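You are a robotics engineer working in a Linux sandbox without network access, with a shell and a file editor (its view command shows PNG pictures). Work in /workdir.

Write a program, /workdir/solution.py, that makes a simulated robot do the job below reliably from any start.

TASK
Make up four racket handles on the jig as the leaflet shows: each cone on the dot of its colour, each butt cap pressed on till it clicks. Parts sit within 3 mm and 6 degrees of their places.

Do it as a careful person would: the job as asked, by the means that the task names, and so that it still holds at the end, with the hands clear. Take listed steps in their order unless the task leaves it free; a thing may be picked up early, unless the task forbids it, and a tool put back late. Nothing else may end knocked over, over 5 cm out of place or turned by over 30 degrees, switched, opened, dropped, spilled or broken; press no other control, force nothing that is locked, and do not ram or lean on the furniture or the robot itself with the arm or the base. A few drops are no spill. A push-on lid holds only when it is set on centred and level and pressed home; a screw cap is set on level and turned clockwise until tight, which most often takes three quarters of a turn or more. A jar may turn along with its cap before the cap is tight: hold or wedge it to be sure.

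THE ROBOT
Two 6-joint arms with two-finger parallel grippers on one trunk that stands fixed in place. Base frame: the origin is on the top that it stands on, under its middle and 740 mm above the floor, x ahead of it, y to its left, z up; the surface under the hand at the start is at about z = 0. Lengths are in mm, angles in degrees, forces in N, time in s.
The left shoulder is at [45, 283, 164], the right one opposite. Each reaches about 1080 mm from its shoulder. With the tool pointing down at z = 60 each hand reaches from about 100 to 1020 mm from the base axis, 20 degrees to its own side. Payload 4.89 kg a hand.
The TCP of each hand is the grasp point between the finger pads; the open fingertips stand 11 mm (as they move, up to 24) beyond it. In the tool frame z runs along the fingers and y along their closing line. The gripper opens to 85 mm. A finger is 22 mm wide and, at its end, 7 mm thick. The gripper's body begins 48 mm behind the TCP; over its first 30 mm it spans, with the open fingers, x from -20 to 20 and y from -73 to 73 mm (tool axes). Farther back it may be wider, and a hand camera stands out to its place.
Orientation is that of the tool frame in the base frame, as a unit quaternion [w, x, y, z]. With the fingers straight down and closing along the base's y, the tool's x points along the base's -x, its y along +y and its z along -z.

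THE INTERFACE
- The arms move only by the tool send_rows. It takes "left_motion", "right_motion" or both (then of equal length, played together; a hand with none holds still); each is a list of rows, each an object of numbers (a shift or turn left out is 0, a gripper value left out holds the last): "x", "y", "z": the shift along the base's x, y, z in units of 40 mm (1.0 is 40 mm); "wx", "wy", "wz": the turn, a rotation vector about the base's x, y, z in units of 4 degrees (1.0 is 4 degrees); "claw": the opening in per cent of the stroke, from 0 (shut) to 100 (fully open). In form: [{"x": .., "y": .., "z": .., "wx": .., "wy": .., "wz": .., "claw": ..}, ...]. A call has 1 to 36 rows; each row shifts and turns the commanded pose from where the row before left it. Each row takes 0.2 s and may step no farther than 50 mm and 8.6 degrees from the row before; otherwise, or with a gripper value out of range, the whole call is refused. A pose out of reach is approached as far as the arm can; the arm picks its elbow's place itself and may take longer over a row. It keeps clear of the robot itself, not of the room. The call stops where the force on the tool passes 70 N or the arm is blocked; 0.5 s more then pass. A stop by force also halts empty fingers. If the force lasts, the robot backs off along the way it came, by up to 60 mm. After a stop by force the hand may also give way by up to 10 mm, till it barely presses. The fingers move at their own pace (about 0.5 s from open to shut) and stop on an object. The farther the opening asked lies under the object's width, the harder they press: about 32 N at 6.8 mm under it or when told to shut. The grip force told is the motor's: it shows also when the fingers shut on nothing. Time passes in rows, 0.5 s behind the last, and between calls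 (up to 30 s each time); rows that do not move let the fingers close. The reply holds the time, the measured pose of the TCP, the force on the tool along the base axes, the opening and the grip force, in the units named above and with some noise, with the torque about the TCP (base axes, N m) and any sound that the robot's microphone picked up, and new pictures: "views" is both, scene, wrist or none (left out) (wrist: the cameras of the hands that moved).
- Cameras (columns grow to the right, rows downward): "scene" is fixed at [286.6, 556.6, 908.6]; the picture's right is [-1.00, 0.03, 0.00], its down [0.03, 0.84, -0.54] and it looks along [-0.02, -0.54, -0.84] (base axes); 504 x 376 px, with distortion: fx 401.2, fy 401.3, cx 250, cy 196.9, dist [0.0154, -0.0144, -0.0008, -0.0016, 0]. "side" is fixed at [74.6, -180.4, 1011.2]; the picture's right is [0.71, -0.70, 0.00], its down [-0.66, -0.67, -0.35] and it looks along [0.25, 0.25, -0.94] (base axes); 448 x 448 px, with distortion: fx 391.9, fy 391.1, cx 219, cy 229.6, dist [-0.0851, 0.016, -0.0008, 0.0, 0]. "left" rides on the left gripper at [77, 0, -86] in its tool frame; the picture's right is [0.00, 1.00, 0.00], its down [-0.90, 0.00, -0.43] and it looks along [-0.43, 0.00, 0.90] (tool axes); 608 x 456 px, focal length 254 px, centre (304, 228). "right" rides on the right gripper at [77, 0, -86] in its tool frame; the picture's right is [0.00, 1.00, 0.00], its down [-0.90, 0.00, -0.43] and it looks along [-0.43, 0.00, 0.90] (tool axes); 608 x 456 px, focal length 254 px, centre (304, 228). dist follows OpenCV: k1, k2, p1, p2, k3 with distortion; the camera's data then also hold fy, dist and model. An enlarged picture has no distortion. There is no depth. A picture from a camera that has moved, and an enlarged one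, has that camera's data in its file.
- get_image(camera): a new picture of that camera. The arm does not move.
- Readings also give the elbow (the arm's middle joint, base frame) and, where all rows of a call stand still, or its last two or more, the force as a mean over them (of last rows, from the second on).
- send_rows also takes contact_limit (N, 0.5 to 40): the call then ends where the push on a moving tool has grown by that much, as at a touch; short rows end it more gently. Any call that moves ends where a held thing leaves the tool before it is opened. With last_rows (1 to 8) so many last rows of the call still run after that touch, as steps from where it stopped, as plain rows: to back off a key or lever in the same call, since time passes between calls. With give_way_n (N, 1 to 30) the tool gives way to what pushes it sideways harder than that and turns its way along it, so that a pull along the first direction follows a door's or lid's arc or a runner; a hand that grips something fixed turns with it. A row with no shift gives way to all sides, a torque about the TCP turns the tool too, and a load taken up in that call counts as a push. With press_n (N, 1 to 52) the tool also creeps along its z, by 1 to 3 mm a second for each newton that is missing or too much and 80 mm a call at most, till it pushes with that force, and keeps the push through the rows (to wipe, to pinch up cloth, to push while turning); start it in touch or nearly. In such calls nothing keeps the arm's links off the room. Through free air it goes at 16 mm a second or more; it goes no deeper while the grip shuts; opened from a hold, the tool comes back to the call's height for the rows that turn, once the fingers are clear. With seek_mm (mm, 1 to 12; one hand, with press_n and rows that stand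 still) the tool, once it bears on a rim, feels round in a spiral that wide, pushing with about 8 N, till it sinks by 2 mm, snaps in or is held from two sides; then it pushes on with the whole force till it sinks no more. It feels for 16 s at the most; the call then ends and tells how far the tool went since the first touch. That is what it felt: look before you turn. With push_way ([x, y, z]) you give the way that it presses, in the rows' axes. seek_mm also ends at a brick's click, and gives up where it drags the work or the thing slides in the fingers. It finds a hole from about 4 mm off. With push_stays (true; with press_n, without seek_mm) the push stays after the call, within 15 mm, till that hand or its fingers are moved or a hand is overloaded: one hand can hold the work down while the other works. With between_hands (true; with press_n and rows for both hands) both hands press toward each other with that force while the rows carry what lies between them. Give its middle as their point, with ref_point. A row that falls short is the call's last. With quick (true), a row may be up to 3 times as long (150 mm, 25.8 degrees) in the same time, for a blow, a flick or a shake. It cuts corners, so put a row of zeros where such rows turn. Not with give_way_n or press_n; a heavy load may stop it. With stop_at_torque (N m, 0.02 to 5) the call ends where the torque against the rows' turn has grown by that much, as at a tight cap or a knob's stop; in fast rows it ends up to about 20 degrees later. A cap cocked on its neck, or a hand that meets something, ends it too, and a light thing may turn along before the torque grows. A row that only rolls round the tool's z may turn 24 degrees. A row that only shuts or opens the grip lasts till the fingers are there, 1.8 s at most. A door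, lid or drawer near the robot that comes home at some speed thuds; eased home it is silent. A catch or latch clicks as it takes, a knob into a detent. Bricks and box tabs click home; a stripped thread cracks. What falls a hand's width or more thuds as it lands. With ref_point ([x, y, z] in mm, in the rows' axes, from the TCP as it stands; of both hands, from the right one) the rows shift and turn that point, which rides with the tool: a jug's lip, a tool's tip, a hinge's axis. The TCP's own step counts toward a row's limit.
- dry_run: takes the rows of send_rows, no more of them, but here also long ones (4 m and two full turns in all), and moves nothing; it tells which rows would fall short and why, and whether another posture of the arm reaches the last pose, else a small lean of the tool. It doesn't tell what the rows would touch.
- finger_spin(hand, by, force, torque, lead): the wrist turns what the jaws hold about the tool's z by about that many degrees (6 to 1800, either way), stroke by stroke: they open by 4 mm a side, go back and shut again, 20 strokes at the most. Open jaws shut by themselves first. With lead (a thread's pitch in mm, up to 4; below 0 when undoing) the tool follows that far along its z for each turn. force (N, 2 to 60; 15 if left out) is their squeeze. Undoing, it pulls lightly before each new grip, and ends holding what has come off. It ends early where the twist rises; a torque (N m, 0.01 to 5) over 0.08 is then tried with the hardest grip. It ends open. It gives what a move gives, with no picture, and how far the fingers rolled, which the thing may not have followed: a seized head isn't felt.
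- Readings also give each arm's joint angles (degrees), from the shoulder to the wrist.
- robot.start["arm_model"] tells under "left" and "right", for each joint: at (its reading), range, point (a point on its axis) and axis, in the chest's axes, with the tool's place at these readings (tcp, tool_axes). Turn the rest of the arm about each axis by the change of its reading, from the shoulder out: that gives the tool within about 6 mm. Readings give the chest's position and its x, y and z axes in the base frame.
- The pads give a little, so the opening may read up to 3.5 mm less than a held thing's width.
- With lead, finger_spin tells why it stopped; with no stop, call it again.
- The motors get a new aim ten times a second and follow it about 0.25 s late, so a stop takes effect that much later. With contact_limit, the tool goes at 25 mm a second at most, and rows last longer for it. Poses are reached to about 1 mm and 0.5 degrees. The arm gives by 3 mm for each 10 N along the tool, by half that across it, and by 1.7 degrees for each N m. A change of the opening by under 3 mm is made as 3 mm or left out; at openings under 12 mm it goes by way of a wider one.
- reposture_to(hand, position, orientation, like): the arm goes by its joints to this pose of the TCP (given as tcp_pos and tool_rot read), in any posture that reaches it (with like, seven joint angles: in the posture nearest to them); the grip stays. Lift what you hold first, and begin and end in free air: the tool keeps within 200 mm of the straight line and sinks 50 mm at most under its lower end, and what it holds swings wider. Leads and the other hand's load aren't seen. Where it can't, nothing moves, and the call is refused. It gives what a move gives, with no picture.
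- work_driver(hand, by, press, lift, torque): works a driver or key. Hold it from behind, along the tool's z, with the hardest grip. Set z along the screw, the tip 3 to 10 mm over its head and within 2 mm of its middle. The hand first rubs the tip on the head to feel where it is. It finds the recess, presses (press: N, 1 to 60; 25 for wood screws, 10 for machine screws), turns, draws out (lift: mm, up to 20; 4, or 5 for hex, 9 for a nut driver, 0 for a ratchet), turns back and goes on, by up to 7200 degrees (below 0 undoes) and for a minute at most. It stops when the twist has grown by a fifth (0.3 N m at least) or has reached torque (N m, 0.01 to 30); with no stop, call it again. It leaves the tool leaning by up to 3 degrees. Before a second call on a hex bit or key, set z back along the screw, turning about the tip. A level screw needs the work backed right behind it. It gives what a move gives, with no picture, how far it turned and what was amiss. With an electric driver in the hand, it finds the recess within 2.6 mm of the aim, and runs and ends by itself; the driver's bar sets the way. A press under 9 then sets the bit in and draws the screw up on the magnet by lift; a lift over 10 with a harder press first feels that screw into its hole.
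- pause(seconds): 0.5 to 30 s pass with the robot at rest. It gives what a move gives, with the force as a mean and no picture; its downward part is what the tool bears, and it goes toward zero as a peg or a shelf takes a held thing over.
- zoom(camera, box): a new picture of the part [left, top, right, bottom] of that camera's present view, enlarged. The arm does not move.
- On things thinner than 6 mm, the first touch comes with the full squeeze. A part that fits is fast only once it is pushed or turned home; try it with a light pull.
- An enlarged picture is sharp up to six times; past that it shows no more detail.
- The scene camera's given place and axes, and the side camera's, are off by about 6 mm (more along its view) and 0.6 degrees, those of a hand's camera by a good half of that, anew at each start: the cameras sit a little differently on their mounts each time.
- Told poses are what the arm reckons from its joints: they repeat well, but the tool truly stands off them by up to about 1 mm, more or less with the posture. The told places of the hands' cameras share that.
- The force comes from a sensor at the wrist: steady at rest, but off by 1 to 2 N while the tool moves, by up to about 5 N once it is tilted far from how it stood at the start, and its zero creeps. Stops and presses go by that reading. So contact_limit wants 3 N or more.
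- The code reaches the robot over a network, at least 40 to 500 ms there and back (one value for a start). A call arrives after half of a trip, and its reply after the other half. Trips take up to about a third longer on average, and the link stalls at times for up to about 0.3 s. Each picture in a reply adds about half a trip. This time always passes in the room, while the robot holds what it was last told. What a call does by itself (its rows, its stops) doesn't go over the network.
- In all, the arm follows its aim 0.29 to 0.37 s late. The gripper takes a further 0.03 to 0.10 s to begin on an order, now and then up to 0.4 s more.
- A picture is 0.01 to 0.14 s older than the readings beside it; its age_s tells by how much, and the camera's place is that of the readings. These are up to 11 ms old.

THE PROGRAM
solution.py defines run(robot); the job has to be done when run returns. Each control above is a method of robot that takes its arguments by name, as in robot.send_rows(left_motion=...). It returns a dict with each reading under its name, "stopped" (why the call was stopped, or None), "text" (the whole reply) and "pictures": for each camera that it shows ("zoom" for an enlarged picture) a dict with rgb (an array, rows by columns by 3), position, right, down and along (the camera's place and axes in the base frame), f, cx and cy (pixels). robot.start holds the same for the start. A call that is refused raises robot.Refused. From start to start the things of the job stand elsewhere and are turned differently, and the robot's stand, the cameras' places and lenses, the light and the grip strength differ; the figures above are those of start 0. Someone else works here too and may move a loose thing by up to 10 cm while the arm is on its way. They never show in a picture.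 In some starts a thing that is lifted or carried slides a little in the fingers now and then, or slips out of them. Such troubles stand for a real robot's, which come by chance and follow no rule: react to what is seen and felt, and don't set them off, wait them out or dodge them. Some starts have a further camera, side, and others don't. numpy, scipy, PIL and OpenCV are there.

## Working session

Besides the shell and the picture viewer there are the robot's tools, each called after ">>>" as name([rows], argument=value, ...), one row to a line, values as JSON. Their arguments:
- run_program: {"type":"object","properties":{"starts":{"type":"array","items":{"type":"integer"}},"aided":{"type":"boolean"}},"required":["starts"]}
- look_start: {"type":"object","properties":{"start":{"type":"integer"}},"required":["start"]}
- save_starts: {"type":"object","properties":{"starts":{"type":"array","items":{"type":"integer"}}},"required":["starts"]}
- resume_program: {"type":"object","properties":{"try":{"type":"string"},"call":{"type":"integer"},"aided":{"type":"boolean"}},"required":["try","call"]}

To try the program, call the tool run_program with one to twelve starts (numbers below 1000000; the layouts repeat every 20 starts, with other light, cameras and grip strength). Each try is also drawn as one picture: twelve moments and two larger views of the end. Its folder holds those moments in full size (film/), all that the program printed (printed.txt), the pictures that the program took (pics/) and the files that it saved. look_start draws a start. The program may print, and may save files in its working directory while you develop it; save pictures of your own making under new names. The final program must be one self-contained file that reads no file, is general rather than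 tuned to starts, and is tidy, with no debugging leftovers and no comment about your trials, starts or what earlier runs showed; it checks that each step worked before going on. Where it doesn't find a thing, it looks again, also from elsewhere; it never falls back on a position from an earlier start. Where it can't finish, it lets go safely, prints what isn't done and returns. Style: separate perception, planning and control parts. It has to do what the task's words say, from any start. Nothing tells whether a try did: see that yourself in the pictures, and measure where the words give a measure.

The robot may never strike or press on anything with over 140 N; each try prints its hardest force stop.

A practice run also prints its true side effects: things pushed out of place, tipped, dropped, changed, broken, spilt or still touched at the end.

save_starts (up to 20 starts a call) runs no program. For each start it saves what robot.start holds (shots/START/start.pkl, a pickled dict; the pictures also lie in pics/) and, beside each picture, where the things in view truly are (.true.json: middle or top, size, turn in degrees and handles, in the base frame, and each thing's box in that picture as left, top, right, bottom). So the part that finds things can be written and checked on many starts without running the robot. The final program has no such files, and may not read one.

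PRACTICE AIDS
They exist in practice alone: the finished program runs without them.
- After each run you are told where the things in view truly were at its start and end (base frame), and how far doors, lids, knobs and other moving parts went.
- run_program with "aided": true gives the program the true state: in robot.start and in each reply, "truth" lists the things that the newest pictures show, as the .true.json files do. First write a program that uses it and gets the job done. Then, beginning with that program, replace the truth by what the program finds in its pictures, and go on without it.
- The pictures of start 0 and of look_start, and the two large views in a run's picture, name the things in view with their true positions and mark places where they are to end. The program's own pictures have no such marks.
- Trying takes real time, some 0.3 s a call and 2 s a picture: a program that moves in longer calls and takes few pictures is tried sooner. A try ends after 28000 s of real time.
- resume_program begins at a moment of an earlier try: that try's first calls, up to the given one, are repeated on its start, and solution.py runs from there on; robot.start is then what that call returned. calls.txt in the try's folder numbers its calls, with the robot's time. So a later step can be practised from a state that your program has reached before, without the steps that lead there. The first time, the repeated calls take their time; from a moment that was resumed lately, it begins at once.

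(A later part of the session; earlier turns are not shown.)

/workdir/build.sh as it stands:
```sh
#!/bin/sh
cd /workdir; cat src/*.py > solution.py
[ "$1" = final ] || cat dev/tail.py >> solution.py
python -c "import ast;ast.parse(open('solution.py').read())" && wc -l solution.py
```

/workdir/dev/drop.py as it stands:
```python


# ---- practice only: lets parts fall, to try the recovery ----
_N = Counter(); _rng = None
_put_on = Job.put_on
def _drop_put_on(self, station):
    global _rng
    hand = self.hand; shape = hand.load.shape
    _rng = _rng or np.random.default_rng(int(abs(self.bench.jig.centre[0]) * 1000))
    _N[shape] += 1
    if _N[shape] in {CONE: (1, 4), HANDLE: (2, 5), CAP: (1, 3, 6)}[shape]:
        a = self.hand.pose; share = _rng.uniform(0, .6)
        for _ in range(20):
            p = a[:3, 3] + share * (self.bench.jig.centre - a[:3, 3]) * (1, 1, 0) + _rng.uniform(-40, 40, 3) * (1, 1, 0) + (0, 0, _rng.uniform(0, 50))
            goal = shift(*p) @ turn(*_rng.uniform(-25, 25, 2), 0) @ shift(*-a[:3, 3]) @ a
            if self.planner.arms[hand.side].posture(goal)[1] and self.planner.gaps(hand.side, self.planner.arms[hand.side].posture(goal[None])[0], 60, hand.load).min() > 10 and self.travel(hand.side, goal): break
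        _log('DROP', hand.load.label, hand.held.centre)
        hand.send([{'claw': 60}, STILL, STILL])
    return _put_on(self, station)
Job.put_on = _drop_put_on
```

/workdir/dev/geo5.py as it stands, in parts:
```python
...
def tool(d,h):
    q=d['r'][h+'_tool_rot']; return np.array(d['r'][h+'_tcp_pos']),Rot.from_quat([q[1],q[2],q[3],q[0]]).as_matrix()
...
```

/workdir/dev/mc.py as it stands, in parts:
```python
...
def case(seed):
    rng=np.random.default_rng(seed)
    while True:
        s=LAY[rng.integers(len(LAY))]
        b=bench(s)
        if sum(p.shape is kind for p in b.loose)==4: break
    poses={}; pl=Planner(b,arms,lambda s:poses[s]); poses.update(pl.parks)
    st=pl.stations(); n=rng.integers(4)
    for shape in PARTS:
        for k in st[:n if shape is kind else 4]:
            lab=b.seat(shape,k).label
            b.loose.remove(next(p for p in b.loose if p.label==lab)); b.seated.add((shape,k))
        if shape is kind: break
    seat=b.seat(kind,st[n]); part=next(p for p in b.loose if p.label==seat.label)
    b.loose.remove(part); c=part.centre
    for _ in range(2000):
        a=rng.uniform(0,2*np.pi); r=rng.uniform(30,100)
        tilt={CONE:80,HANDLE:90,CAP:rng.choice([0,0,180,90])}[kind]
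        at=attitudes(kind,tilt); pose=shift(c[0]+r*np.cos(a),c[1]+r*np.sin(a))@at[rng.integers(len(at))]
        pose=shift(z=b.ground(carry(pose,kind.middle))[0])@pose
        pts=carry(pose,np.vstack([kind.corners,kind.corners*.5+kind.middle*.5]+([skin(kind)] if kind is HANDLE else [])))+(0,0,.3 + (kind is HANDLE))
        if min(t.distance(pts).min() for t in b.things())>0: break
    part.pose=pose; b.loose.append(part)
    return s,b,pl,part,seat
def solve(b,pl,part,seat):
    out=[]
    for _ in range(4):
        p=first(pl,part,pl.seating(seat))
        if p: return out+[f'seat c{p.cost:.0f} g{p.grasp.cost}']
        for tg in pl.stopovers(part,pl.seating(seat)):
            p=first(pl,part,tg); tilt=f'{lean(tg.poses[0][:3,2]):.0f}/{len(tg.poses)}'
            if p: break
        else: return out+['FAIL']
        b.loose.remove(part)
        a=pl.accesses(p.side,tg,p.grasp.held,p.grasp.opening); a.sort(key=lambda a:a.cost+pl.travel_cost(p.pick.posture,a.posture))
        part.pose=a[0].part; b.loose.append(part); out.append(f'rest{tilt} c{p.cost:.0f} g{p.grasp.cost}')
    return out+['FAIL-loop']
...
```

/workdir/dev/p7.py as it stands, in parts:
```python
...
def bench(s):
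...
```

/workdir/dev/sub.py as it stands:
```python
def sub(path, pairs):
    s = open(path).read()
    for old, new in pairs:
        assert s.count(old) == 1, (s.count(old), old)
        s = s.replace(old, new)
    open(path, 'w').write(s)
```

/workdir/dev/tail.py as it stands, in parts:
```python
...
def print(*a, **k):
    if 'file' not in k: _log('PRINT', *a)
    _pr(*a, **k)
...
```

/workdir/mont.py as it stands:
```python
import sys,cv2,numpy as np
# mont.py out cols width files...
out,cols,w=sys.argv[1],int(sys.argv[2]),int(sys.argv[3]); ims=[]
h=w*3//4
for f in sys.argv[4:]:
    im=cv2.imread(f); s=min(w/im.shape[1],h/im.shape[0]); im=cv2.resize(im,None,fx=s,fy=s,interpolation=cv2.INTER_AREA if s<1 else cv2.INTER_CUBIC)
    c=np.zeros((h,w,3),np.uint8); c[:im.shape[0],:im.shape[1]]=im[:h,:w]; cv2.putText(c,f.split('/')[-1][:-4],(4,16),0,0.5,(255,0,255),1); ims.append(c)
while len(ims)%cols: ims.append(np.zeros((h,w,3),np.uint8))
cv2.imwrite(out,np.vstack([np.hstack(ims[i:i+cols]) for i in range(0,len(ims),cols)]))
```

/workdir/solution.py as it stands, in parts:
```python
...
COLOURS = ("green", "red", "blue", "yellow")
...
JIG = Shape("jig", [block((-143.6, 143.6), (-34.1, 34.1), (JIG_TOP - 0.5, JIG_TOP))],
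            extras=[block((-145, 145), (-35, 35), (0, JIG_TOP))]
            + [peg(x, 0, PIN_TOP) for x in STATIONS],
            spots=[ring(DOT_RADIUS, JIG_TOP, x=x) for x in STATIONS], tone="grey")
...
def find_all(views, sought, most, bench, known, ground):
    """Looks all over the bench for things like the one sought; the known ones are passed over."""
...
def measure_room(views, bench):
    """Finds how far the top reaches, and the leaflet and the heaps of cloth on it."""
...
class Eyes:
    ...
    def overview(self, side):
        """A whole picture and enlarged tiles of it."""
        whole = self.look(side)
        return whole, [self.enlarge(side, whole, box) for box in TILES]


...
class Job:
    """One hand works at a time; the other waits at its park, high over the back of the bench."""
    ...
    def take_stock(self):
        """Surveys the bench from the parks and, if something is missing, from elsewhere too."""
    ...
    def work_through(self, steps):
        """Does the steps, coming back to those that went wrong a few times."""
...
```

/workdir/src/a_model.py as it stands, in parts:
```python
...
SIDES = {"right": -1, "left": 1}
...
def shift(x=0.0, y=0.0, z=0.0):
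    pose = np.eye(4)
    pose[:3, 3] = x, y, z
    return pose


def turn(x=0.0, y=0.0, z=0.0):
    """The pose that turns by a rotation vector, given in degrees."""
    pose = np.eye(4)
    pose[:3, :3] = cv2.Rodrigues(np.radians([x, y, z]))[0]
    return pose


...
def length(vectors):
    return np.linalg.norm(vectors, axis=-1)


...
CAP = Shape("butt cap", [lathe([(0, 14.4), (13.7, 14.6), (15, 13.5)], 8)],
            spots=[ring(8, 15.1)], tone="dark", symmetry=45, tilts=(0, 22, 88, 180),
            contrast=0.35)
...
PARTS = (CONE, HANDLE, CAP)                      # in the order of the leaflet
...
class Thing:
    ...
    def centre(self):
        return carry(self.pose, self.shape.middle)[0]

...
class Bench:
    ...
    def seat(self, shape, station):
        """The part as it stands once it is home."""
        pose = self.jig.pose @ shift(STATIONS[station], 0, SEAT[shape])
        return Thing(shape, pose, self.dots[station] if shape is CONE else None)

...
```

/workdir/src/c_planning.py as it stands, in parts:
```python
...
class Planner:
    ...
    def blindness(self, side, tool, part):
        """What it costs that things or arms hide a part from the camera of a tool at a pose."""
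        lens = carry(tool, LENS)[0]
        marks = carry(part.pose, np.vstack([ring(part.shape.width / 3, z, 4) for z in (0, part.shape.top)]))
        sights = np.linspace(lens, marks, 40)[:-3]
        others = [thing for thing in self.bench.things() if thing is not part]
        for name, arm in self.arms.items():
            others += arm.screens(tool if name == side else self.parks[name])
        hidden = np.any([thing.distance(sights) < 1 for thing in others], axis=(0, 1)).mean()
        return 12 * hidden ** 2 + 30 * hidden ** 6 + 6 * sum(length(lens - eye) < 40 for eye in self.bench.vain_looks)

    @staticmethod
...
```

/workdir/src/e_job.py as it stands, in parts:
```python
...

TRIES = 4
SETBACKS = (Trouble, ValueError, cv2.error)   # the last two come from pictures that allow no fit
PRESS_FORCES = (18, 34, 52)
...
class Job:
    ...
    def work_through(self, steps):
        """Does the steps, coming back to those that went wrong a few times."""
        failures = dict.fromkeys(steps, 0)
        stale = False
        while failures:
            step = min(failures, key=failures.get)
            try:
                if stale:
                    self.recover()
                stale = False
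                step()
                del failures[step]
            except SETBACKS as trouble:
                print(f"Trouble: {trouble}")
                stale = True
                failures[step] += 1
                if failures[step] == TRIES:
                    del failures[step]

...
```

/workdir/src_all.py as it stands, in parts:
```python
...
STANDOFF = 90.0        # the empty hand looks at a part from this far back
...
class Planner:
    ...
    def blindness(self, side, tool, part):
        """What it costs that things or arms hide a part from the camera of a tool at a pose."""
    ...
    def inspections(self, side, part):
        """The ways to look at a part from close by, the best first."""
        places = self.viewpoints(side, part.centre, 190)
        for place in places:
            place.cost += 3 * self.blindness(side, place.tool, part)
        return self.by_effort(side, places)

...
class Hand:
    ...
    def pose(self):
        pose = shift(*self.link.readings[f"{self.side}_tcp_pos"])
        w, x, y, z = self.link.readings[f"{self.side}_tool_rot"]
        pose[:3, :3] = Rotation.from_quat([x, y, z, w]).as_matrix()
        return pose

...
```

```bash
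cd /workdir && python - <<'E'
import sys; sys.path.insert(0,'dev')
from sub import sub
sub('dev/mc.py',[
("if p: return out+[f'seat c{p.cost:.0f} g{p.grasp.cost}']","if p: return out+[f'seat {p.side[0]} c{p.cost:.0f} g{p.grasp.cost} b{bl(pl,p):.1f}']"),
("out.append(f'rest{tilt} c{p.cost:.0f} g{p.grasp.cost}')","out.append(f'rest{tilt} {p.side[0]} c{p.cost:.0f} g{p.grasp.cost} b{b0:.1f}')"),
("        b.loose.remove(part)\n        a=pl","        b0=bl(pl,p); b.loose.remove(part)\n        a=pl"),
("def solve(","def bl(pl,p): return pl.blindness(p.side,p.pick.tool@shift(z=-STANDOFF),p.part)\ndef solve("),
])
E
cat > dev/d87.py <<'E'
from mc import *
b=bench(7); b.loose=[]
poses={}; pl=Planner(b,arms,lambda s:poses[s]); poses.update(pl.parks)
k4=min(range(4),key=lambda k:length(b.seat(CAP,k).centre[:2]-(170,147)))
b.seated={(s,k) for s in PARTS for k in range(4)}-{(CAP,k4)}
part=Thing(CAP,shift(205,-343,15)@turn(z=68)@turn(y=180)); b.loose.append(part)
for s in SIDES:
    print(s,[(p.tool[:3,3].round(),round(p.cost,1),round(pl.blindness(s,p.tool,part),1)) for p in pl.inspections(s,part)[:4]])
t0=time.time(); print(solve(b,pl,part,b.seat(CAP,k4)),time.time()-t0)
E
export OMP_NUM_THREADS=1; python dev/d87.py; (python dev/mc.py cap 100 60 > v/mc_cap3.txt 2>&1 &) ; (python dev/mc.py handle 0 40 > v/mc_handle3.txt 2>&1 &); sleep 420; cat v/mc_cap3.txt v/mc_handle3.txt
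```

```text
100 layout 15 [ 315.74 -409.63   15.5 ] 0 ['seat l c5 g0 b0.0'] 1s
101 layout 5 [ 203.1  -115.36   15.5 ] 0 ['seat l c5 g0 b0.0'] 1s
102 layout 9 [  66.81 -217.07    7.5 ] 0 ['seat l c6 g0 b0.0'] 2s
103 layout 11 [ 208.87 -188.81   15.5 ] 180 ['rest88/40 l c19 g1.2 b0.0', 'seat r c14 g0.5 b0.0'] 16s
104 layout 14 [ 188.96 -259.18   15.5 ] 0 ['seat l c4 g0 b0.0'] 0s
105 layout 5 [221.66 -82.09  15.5 ] 180 ['rest88/24 l c18 g1.2 b0.0', 'seat l c13 g0.5 b0.0'] 12s
106 layout 11 [333.36 -96.31  14.6 ] 90 ['rest88/24 r c4 g0 b0.0', 'seat l c12 g0.5 b0.0'] 6s
107 layout 2 [187.45 -48.89   7.5 ] 0 ['seat l c5 g0.5 b0.0'] 2s
108 layout 0 [ 376.22 -289.26    7.5 ] 0 ['seat l c6 g0.5 b0.0'] 3s
109 layout 11 [ 221.59 -184.47   22.6 ] 90 ['rest0/8 r c16 g1.2 b0.0', 'seat r c4 g0 b0.0'] 2s
110 layout 12 [ 318.37 -191.24   15.5 ] 180 ['rest88/40 l c16 g1.2 b0.0', 'seat r c12 g0.5 b0.0'] 5s
111 layout 10 [342.77 -76.81   7.5 ] 0 ['seat r c4 g0 b0.0'] 0s
112 layout 3 [ 249.91 -180.31   22.6 ] 90 ['rest0/8 r c16 g1.2 b0.0', 'seat r c4 g0 b0.0'] 3s
113 layout 5 [439.41  69.6    7.5 ] 0 ['seat r c4 g0 b0.0'] 0s
114 layout 3 [350.83   0.01   7.5 ] 0 ['seat r c4 g0 b0.0'] 0s
115 layout 12 [ 207.86 -206.3    15.5 ] 0 ['seat l c4 g0 b0.0'] 0s
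116 layout 4 [  95.2  -135.47    7.5 ] 0 ['seat l c5 g0 b0.0'] 2s
117 layout 2 [ 206.01 -185.29   22.6 ] 90 ['rest88/32 l c3 g0 b0.0', 'seat r c12 g0.5 b0.0'] 4s
118 layout 8 [ 305.67 -204.9    22.6 ] 90 ['rest0/8 r c16 g1.2 b0.0', 'seat l c4 g0 b0.0'] 3s
119 layout 9 [ 310.21 -265.78   15.5 ] 180 ['rest88/24 l c19 g1.2 b0.2', 'seat r c12 g0.5 b0.0'] 13s
120 layout 7 [ 251.55 -264.3    15.5 ] 0 ['seat l c4 g0 b0.0'] 0s
121 layout 5 [231.   -25.24  14.6 ] 90 ['rest0/8 r c24 g1.2 b0.0', 'seat r c4 g0 b0.0'] 2s
122 layout 17 [282.42 -80.62  15.5 ] 0 ['seat l c4 g0 b0.0'] 1s
123 layout 0 [ 456.85 -195.93   15.5 ] 0 ['seat l c7 g1.2 b0.0'] 6s
124 layout 17 [ 278.86 -226.37    7.5 ] 0 ['seat l c4 g0 b0.0'] 1s
125 layout 9 [ 356.24 -217.06   22.6 ] 90 ['rest88/32 r c3 g0 b0.0', 'rest0/8 r c16 g1.2 b0.0', 'seat l c4 g0 b0.0'] 11s
126 layout 5 [448.34  24.61  14.6 ] 90 ['rest88/24 r c2 g0 b0.0', 'seat l c13 g0.5 b0.0'] 4s
127 layout 10 [323.79 -84.68  14.6 ] 90 ['rest0/8 r c21 g1.2 b0.0', 'seat l c4 g0 b0.0'] 3s
128 layout 14 [ 167.57 -124.48   15.5 ] 0 ['seat l c4 g0 b0.0'] 1s
129 layout 11 [ 211.38 -138.61   22.6 ] 90 ['rest0/8 l c16 g1.2 b0.0', 'seat r c4 g0 b0.0'] 2s
130 layout 14 [ 153.29 -292.94   14.6 ] 90 ['rest88/32 l c4 g0 b0.0', 'seat r c14 g0.5 b0.0'] 6s
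131 layout 9 [ 149.87 -263.93   22.6 ] 90 ['rest0/8 r c17 g1.2 b0.0', 'seat r c4 g0 b0.0'] 2s
132 layout 17 [450.4  -70.33  14.6 ] 90 ['rest88/16 l c4 g0.5 b0.0', 'seat l c14 g0.5 b0.0'] 7s
133 layout 10 [ 378.93 -140.98   15.5 ] 180 ['rest88/32 r c16 g1.2 b0.0', 'seat r c13 g0.5 b0.0'] 7s
134 layout 15 [ 329.16 -299.86   15.5 ] 0 ['seat l c4 g0 b0.0'] 0s
135 layout 10 [344.13 -29.68   7.5 ] 0 ['seat r c4 g0 b0.0'] 0s
136 layout 19 [ 175.5  -223.71   15.5 ] 0 ['seat l c4 g0 b0.0'] 0s
137 layout 10 [407.61 -54.85   7.5 ] 0 ['seat l c4 g0 b0.0'] 0s
138 layout 13 [414.39 -69.87   7.5 ] 0 ['seat l c4 g0 b0.0'] 0s
139 layout 9 [ 163.37 -140.81   15.5 ] 180 ['rest88/24 l c19 g1.2 b0.0', 'seat r c12 g0.5 b0.0'] 14s
140 layout 12 [ 204.51 -219.91   15.5 ] 0 ['seat l c4 g0 b0.0'] 0s
141 layout 8 [230.2  -83.76  15.5 ] 0 ['seat r c4 g0 b0.0'] 1s
142 layout 0 [304.81 -95.89   7.5 ] 180 ['rest88/24 l c26 g2.7 b0.2', 'seat r c13 g0.5 b0.0'] 11s
143 layout 18 [ 165.7 -245.5   15.5] 180 ['rest88/16 l c16 g1.2 b0.0', 'seat l c12 g0.5 b0.0'] 14s
144 layout 5 [ 304.43 -162.33   15.5 ] 0 ['seat l c4 g0 b0.0'] 0s
145 layout 10 [351.4  -30.69  14.6 ] 90 ['rest88/24 r c2 g0 b0.0', 'seat l c12 g0.5 b0.0'] 5s
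146 layout 17 [213.69 -89.84  15.5 ] 0 ['seat l c4 g0 b0.0'] 1s
147 layout 1 [ 328.9 -182.8   22.6] 90 ['rest88/8 l c5 g0.5 b0.0', 'seat l c15 g0.5 b0.0'] 5s
148 layout 1 [134.39 -96.06   7.5 ] 0 ['seat l c7 g0.5 b0.0'] 4s
149 layout 5 [412.83  82.4   14.6 ] 90 ['rest0/8 l c23 g2.7 b0.0', 'seat r c4 g0 b0.0'] 3s
150 layout 10 [ 388.02 -169.78   15.5 ] 0 ['seat l c4 g0.5 b0.0'] 1s
151 layout 14 [ 101.17 -169.67    7.5 ] 0 ['seat l c8 g0.5 b0.0'] 3s
152 layout 14 [ 349.78 -139.61   15.5 ] 0 ['seat l c6 g0 b0.0'] 5s
153 layout 14 [ 168.67 -227.32   15.5 ] 0 ['seat l c4 g0 b0.0'] 0s
154 layout 5 [ 233.14 -146.33   15.5 ] 180 ['rest88/16 l c18 g1.2 b0.0', 'seat r c13 g0.5 b0.0'] 14s
155 layout 2 [ 312.84 -278.39    7.5 ] 0 ['seat l c4 g0 b0.0'] 0s
156 layout 19 [ 177.8  -238.97   15.5 ] 0 ['seat l c4 g0 b0.0'] 1s
157 layout 0 [ 281.25 -307.9     7.5 ] 0 ['seat l c4 g0 b0.0'] 0s
158 layout 8 [ 272.9  -256.48    7.5 ] 0 ['seat l c4 g0 b0.0'] 0s
159 layout 17 [ 207.98 -156.52   22.6 ] 90 ['rest88/16 l c3 g0 b0.0', 'seat l c14 g0.5 b0.0'] 4s
0 layout 17 [291.72 495.93  20.  ] 90 ['rest90/24 r c17 g5.2 b0.0', 'seat l c14 g1.2 b0.0'] 14s
1 layout 9 [350.12 455.87  12.  ] 90 ['rest90/24 r c8 g1.2 b0.0', 'seat r c13 g0.5 b0.0'] 6s
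2 layout 16 [369.17 382.28  20.  ] 90 ['FAIL'] 99s
3 layout 16 [347.13 516.79  12.  ] 90 ['rest90/48 l c9 g5.2 b0.0', 'seat r c15 g1.2 b0.0'] 9s
4 layout 14 [249.99 277.8   20.  ] 90 ['rest90/16 r c4 g0.5 b0.0', 'seat r c13 g0.5 b0.0'] 4s
5 layout 13 [464.62 294.01  12.  ] 90 ['rest90/56 r c5 g1.2 b0.0', 'seat r c13 g0.5 b0.0'] 5s
6 layout 9 [385.11 361.31  12.  ] 90 ['seat l c34 g9.2 b0.0'] 1s
7 layout 18 [337.32 230.26  12.  ] 90 ['seat l c18 g2.7 b0.0'] 1s
8 layout 14 [272.14 279.82  20.  ] 90 ['seat r c12 g0.5 b0.0'] 0s
9 layout 9 [277.44 372.3   20.  ] 90 ['rest90/24 r c5 g1.2 b0.0', 'seat r c13 g1.2 b0.0'] 5s
10 layout 15 [395.61 151.82  20.  ] 90 ['seat l c20 g8.2 b0.0'] 1s
11 layout 2 [296.82 507.1   12.  ] 90 ['seat l c18 g2.7 b0.0'] 1s
12 layout 12 [274.85 250.8   20.  ] 90 ['FAIL'] 111s
13 layout 18 [232.04 204.75  20.  ] 90 ['seat r c12 g0.5 b0.0'] 0s
14 layout 2 [314.93 301.31  12.  ] 90 ['rest90/56 r c9 g5.2 b0.0', 'seat r c13 g1.2 b0.0'] 10s
15 layout 18 [233.77 263.5   20.  ] 90 ['rest90/24 r c9 g5.2 b0.0', 'seat l c13 g0.5 b0.0'] 10s
16 layout 11 [284.82 390.42  20.  ] 90 ['rest90/24 r c5 g1.2 b0.0', 'seat r c13 g0.5 b0.0'] 3s
17 layout 15 [372.61 102.49  12.  ] 90 ['rest90/16 l c6 g1.2 b0.0', 'seat r c13 g0.5 b0.0'] 6s
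18 layout 17 [313.72 346.91  12.  ] 90 ['rest90/24 r c11 g6.2 b0.0', 'seat l c13 g0.5 b0.0'] 11s
19 layout 12 [270.94 348.4   20.  ] 90 ['rest90/56 r c4 g0.5 b0.0', 'seat r c12 g0.5 b0.0'] 4s
20 layout 17 [271.23 391.42  20.  ] 90 ['rest90/24 r c18 g5.8 b0.0', 'seat l c13 g0.5 b0.0'] 14s
21 layout 5 [342.61 445.88  20.  ] 90 ['rest90/24 r c4 g1.2 b0.0', 'seat r c13 g0.5 b0.0'] 4s
22 layout 15 [337.24  84.42  12.  ] 90 ['seat r c13 g1.2 b0.0'] 1s
23 layout 0 [318.79 307.3   20.  ] 90 ['seat l c21 g5.2 b0.0'] 1s
24 layout 8 [257.38 404.32  20.  ] 90 ['seat l c15 g1.2 b0.0'] 1s
25 layout 10 [274.02 326.24  12.  ] 90 ['rest90/40 r c6 g1.2 b0.0', 'seat l c13 g0.5 b0.0'] 5s
26 layout 17 [196.18 403.52  20.  ] 90 ['rest90/24 r c13 g6.2 b0.0', 'seat l c13 g1.2 b0.0'] 11s
27 layout 0 [334.9  405.36  20.  ] 90 ['rest90/24 r c9 g5.2 b0.0', 'seat r c13 g0.5 b0.0'] 7s
28 layout 13 [435.67 253.67  12.  ] 90 ['rest90/56 r c9 g4.8 b0.0', 'seat r c13 g0.5 b0.0'] 12sTraceback (most recent call last):
  File "/workdir/dev/d87.py", line 1, in <module>
    from mc import *
  File "/workdir/dev/mc.py", line 3, in <module>
    kind={'cone':CONE,'cap':CAP,'handle':HANDLE}[sys.argv[1]]
                                                 ~~~~~~~~^^^
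IndexError: list index out of range
```

```bash
cd /workdir && export OMP_NUM_THREADS=1; timeout 550 python dev/d87.py cap; tail -12 v/mc_handle3.txt
```

```text
right [(array([ 237., -287.,  186.]), np.float64(1.2), np.float64(0.0)), (array([ 237., -287.,  186.]), np.float64(1.2), np.float64(0.0)), (array([ 205., -278.,  186.]), np.float64(1.2), np.float64(0.0)), (array([ 205., -278.,  186.]), np.float64(1.2), np.float64(0.0))]
left [(array([ 205., -343.,  198.]), np.float64(0.1), np.float64(0.0)), (array([ 205., -343.,  198.]), np.float64(0.1), np.float64(0.0)), (array([ 205., -343.,  198.]), np.float64(0.1), np.float64(0.0)), (array([ 205., -343.,  198.]), np.float64(0.1), np.float64(0.0))]
['rest88/32 l c18 g1.2 b0.0', 'seat r c12 g0.5 b0.0'] 8.585596084594727
17 layout 15 [372.61 102.49  12.  ] 90 ['rest90/16 l c6 g1.2 b0.0', 'seat r c13 g0.5 b0.0'] 6s
18 layout 17 [313.72 346.91  12.  ] 90 ['rest90/24 r c11 g6.2 b0.0', 'seat l c13 g0.5 b0.0'] 11s
19 layout 12 [270.94 348.4   20.  ] 90 ['rest90/56 r c4 g0.5 b0.0', 'seat r c12 g0.5 b0.0'] 4s
20 layout 17 [271.23 391.42  20.  ] 90 ['rest90/24 r c18 g5.8 b0.0', 'seat l c13 g0.5 b0.0'] 14s
21 layout 5 [342.61 445.88  20.  ] 90 ['rest90/24 r c4 g1.2 b0.0', 'seat r c13 g0.5 b0.0'] 4s
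22 layout 15 [337.24  84.42  12.  ] 90 ['seat r c13 g1.2 b0.0'] 1s
23 layout 0 [318.79 307.3   20.  ] 90 ['seat l c21 g5.2 b0.0'] 1s
24 layout 8 [257.38 404.32  20.  ] 90 ['seat l c15 g1.2 b0.0'] 1s
25 layout 10 [274.02 326.24  12.  ] 90 ['rest90/40 r c6 g1.2 b0.0', 'seat l c13 g0.5 b0.0'] 5s
26 layout 17 [196.18 403.52  20.  ] 90 ['rest90/24 r c13 g6.2 b0.0', 'seat l c13 g1.2 b0.0'] 11s
27 layout 0 [334.9  405.36  20.  ] 90 ['rest90/24 r c9 g5.2 b0.0', 'seat r c13 g0.5 b0.0'] 7s
28 layout 13 [435.67 253.67  12.  ] 90 ['rest90/56 r c9 g4.8 b0.0', 'seat r c13 g0.5 b0.0'] 12s
```

```bash
cd /workdir && pkill -f dev/mc.py; python - <<'E'
import sys; sys.path.insert(0,'dev')
from sub import sub
sub('src/c_planning.py',[
("""        return 12 * hidden ** 2 + 30 * hidden ** 6 + 6 * sum(length(lens - eye) < 40 for eye in self.bench.vain_looks)
""","""        tried = sum(length(lens - eye) < 40 for eye in self.bench.vain_looks)
        return 12 * hidden ** 2 + 30 * (hidden > 0.7) + 6 * tried
"""),
("""\"\"\"What it costs that things or arms hide a part from the camera of a tool at a pose.\"\"\"""",
 """\"\"\"What it costs to look at a part from a tool pose: it may be hidden, or was missed from there.\"\"\""""),
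])
sub('src/e_job.py',[
("""TRIES = 4
""","""TRIES = 4              # at one thing within a step
ROUNDS = 6             # at a whole step
"""),
("if failures[step] == TRIES:","if failures[step] == ROUNDS:"),
])
E
python - <<'E'
import glob,re,os
for s in (84,88):
    fs=sorted(glob.glob(f'/workdir/runs/025_start{s}/pics/*.png'))
    print(s,' '.join(os.path.basename(f)[:-4].replace('_zoom','z').replace('_left','L').replace('_right','R') for f in fs[-112:]))
E
```

```text
84 074z 075z 082R 083z 098R 099z 109R 110z 115R 116z 128R 129z 139R 140z 143R 144z 154L 155z 167L 168z 176L 177z 180L 181z 192L 193z 202L 203z 207R 208z 209z 210z 211L 212z 213z 214z 220R 221z 231R 232z 242R 243z 246R 247z 257R 258z 268R 269z 272R 273z 284R 285z 294R 295z 298R 299z 309R 311z 320R 321z 327R 328z 329z 330z 331L 332z 333z 334z 339L 340z 350L 351z 357L 358z 362L 363z 377L 378z 390L 391z 397L 398z 402L 403z 415L 416z 425L 426z 433L 434z 438L 439z 457R 458z 469R 470z 483R 484z 485z 486z 487L 488z 489z 490z 495R 496z 508R 509z 517R 518z 522R 523z
88 093R 094z 103R 104z 107R 108z 118R 119z 128R 129z 133R 134z 144R 145z 153R 154z 158R 159z 169R 170z 179R 180z 185R 186z 187z 188z 189L 190z 191z 192z 197R 198z 209R 210z 218R 219z 222R 223z 233R 234z 243R 244z 247R 248z 257L 258z 267L 268z 277L 278z 281L 282z 293L 294z 302L 303z 307R 308z 309z 310z 311L 312z 313z 314z 318L 319z 329L 330z 337L 338z 343L 344z 355L 356z 367L 368z 375L 376z 380L 381z 396L 397z 400L 401z 413L 414z 421L 422z 427L 428z 439L 440z 454R 455z 456z 457z 458L 459z 460z 461z 465R 466z 471R 472z 496L 497z 507L 508z 516L 517z 521L 522z
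```

```bash
cd /workdir && P=runs/025_start84/pics; Q=runs/025_start88/pics; python mont.py v/a.png 4 400 $P/457_right.png $P/458_zoom.png $P/469_right.png $P/470_zoom.png $P/496_zoom.png $P/509_zoom.png $Q/440_zoom.png $Q/466_zoom.png $Q/471_right.png $Q/472_zoom.png $Q/497_zoom.png $Q/508_zoom.png
```

```text
(no output)
```

View /workdir/v/a.png

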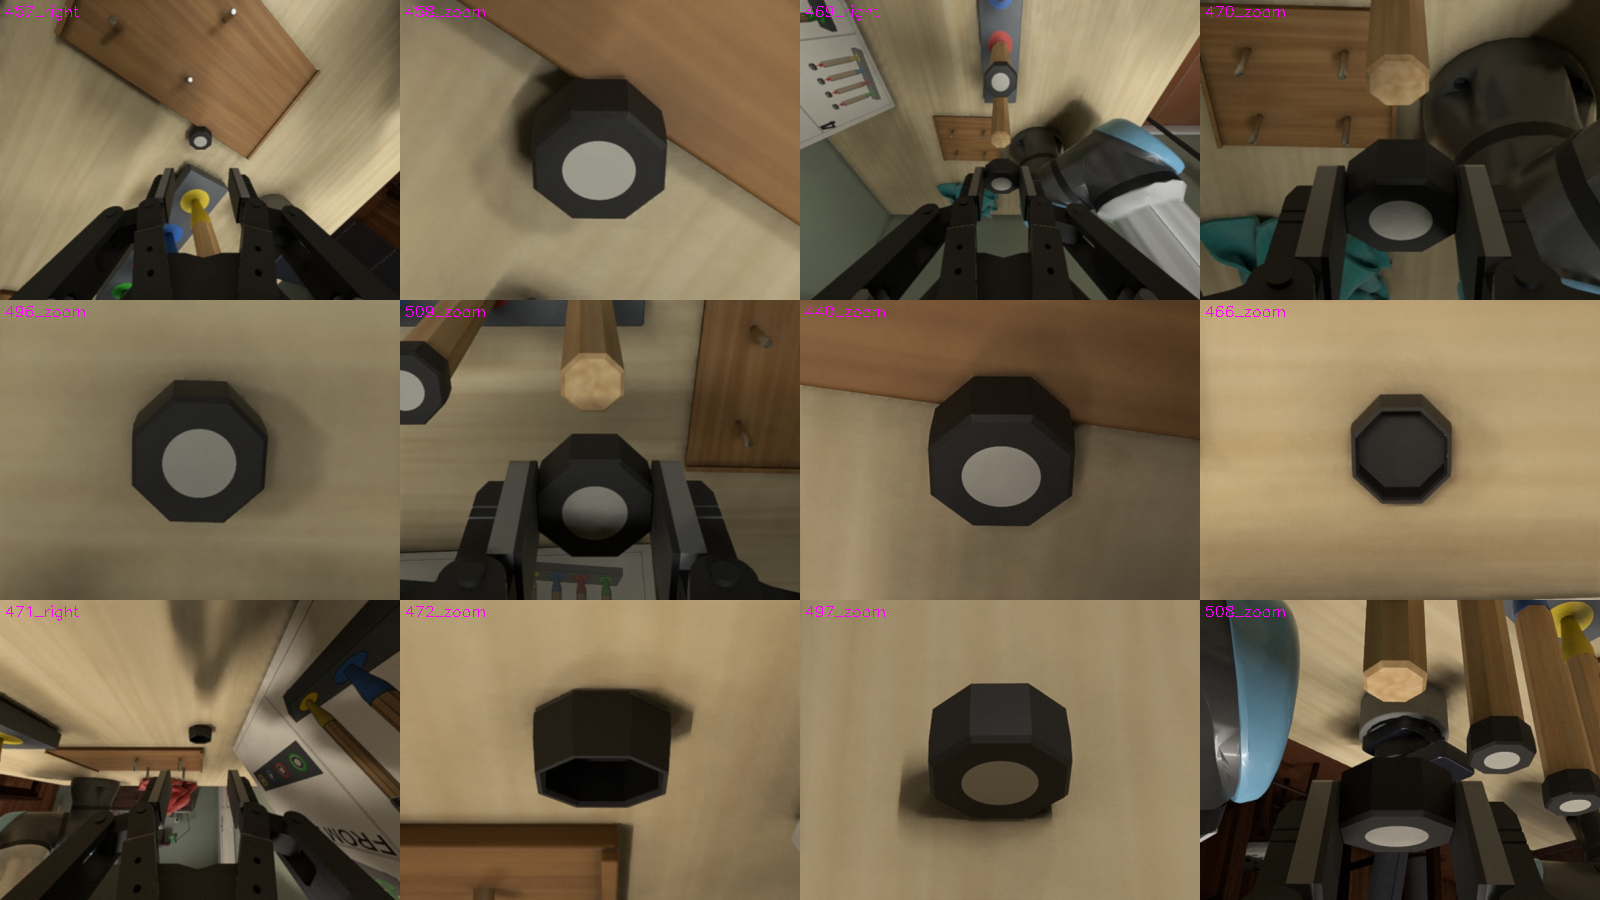

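```bash
cd /workdir && cat > dev/resume_shim.py <<'E'

# ---- practice only: picks the job up with all but some caps seated ----
_MISSING = [(170, 147)]
def _work(self):
    self.eyes.overview
    self.take_stock = lambda f=self.take_stock: f()
    overviews = [self.eyes.overview(side) for side in SIDES]
    measure_room([w for w, _ in overviews], self.bench)
    tiles = [t for _, some in overviews for t in some]
    self.bench.jig = find_all(tiles, Thing(JIG, None), 1, self.bench, [], flat)[0]
    self.bench.dots = list(COLOURS)
    todo = [min(range(4), key=lambda k: length(self.bench.seat(CAP, k).centre[:2] - xy)) for xy in _MISSING]
    self.bench.seated = {(s, k) for s in PARTS for k in range(4)} - {(CAP, k) for k in todo}
    self.bench.clicked = set(range(4)) - set(todo)
    self.take_stock()
    self.work_through([self.prepare])
    self.work_through([self.recover])
    self.work_through([partial(self.finish_station, CAP, k) for k in todo])
Job.work = _work
E
./build.sh && cat dev/resume_shim.py >> solution.py
```

```text
2041 solution.py
```

>>> resume_program(try="025_start87", call=397)

```text
start 87: the program ran to its end; ended at 1179 s after 166 calls; force stops 0; side effects: none; picture: runs/026_start87/film.png
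truly, at the start (base frame, mm): handle jig middle [151.0, 44.0, 61.0], turned -100.0 degrees; handle cone middle [211.0, -147.0, 25.0], turned -19.0 degrees; wooden handle middle [203.0, 330.0, 83.0], turned 86.0 degrees; handle cone middle [276.0, -223.0, 33.0], turned -56.0 degrees; wooden handle middle [198.0, 259.0, 83.0], turned 86.0 degrees; handle cone middle [306.0, -285.0, 33.0], turned 56.0 degrees; wooden handle middle [283.0, 324.0, 83.0], turned 86.0 degrees; handle cone middle [320.0, -160.0, 25.0], turned 154.0 degrees; wooden handle middle [278.0, 252.0, 83.0], turned 86.0 degrees; butt cap middle [152.0, -209.0, 16.0], turned 90.0 degrees; butt cap middle [157.0, -361.0, 8.0], turned -133.0 degrees; butt cap middle [200.0, -229.0, 16.0], turned 168.0 degrees; butt cap middle [207.0, -281.0, 16.0], turned 90.0 degrees; handle leaflet middle [519.0, 17.0, 133.0], turned -88.0 degrees; cone board middle [250.0, -245.0, 17.0], turned -90.0 degrees; red t-shirt middle [267.0, -544.0, 32.0], its own corners (two of the hem, then the upper outer ends) [[346.0, -540.0, 1.0], [274.0, -548.0, 1.0], [218.0, -446.0, 1.0], [322.0, -621.0, 1.0]], the middle of its top edge [183.0, -522.0, 5.0], 21% lying open
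truly, at the end (base frame, mm): handle jig middle [151.0, 44.0, 61.0], turned -100.0 degrees; handle cone middle [169.0, 147.0, 51.0], turned 3.0 degrees; wooden handle middle [133.0, -59.0, 139.0], turned 80.0 degrees; handle cone middle [157.0, 79.0, 51.0], turned 20.0 degrees; wooden handle middle [170.0, 147.0, 139.0], turned 80.0 degrees; handle cone middle [145.0, 10.0, 51.0], turned 109.0 degrees; wooden handle middle [157.0, 78.0, 139.0], turned 80.0 degrees; handle cone middle [132.0, -59.0, 51.0], turned 139.0 degrees; wooden handle middle [145.0, 10.0, 139.0], turned 80.0 degrees; butt cap middle [133.0, -59.0, 211.0], turned 80.0 degrees; butt cap middle [170.0, 147.0, 211.0], turned -99.0 degrees; butt cap middle [145.0, 10.0, 211.0], turned 170.0 degrees; butt cap middle [157.0, 78.0, 211.0], turned 125.0 degrees
All four handles are made up.
```

```bash
cd /workdir && rm -rf dev/src_026; cp -r src dev/src_026; ./build.sh && cat dev/drop.py >> solution.py
```

```text
2041 solution.py
```

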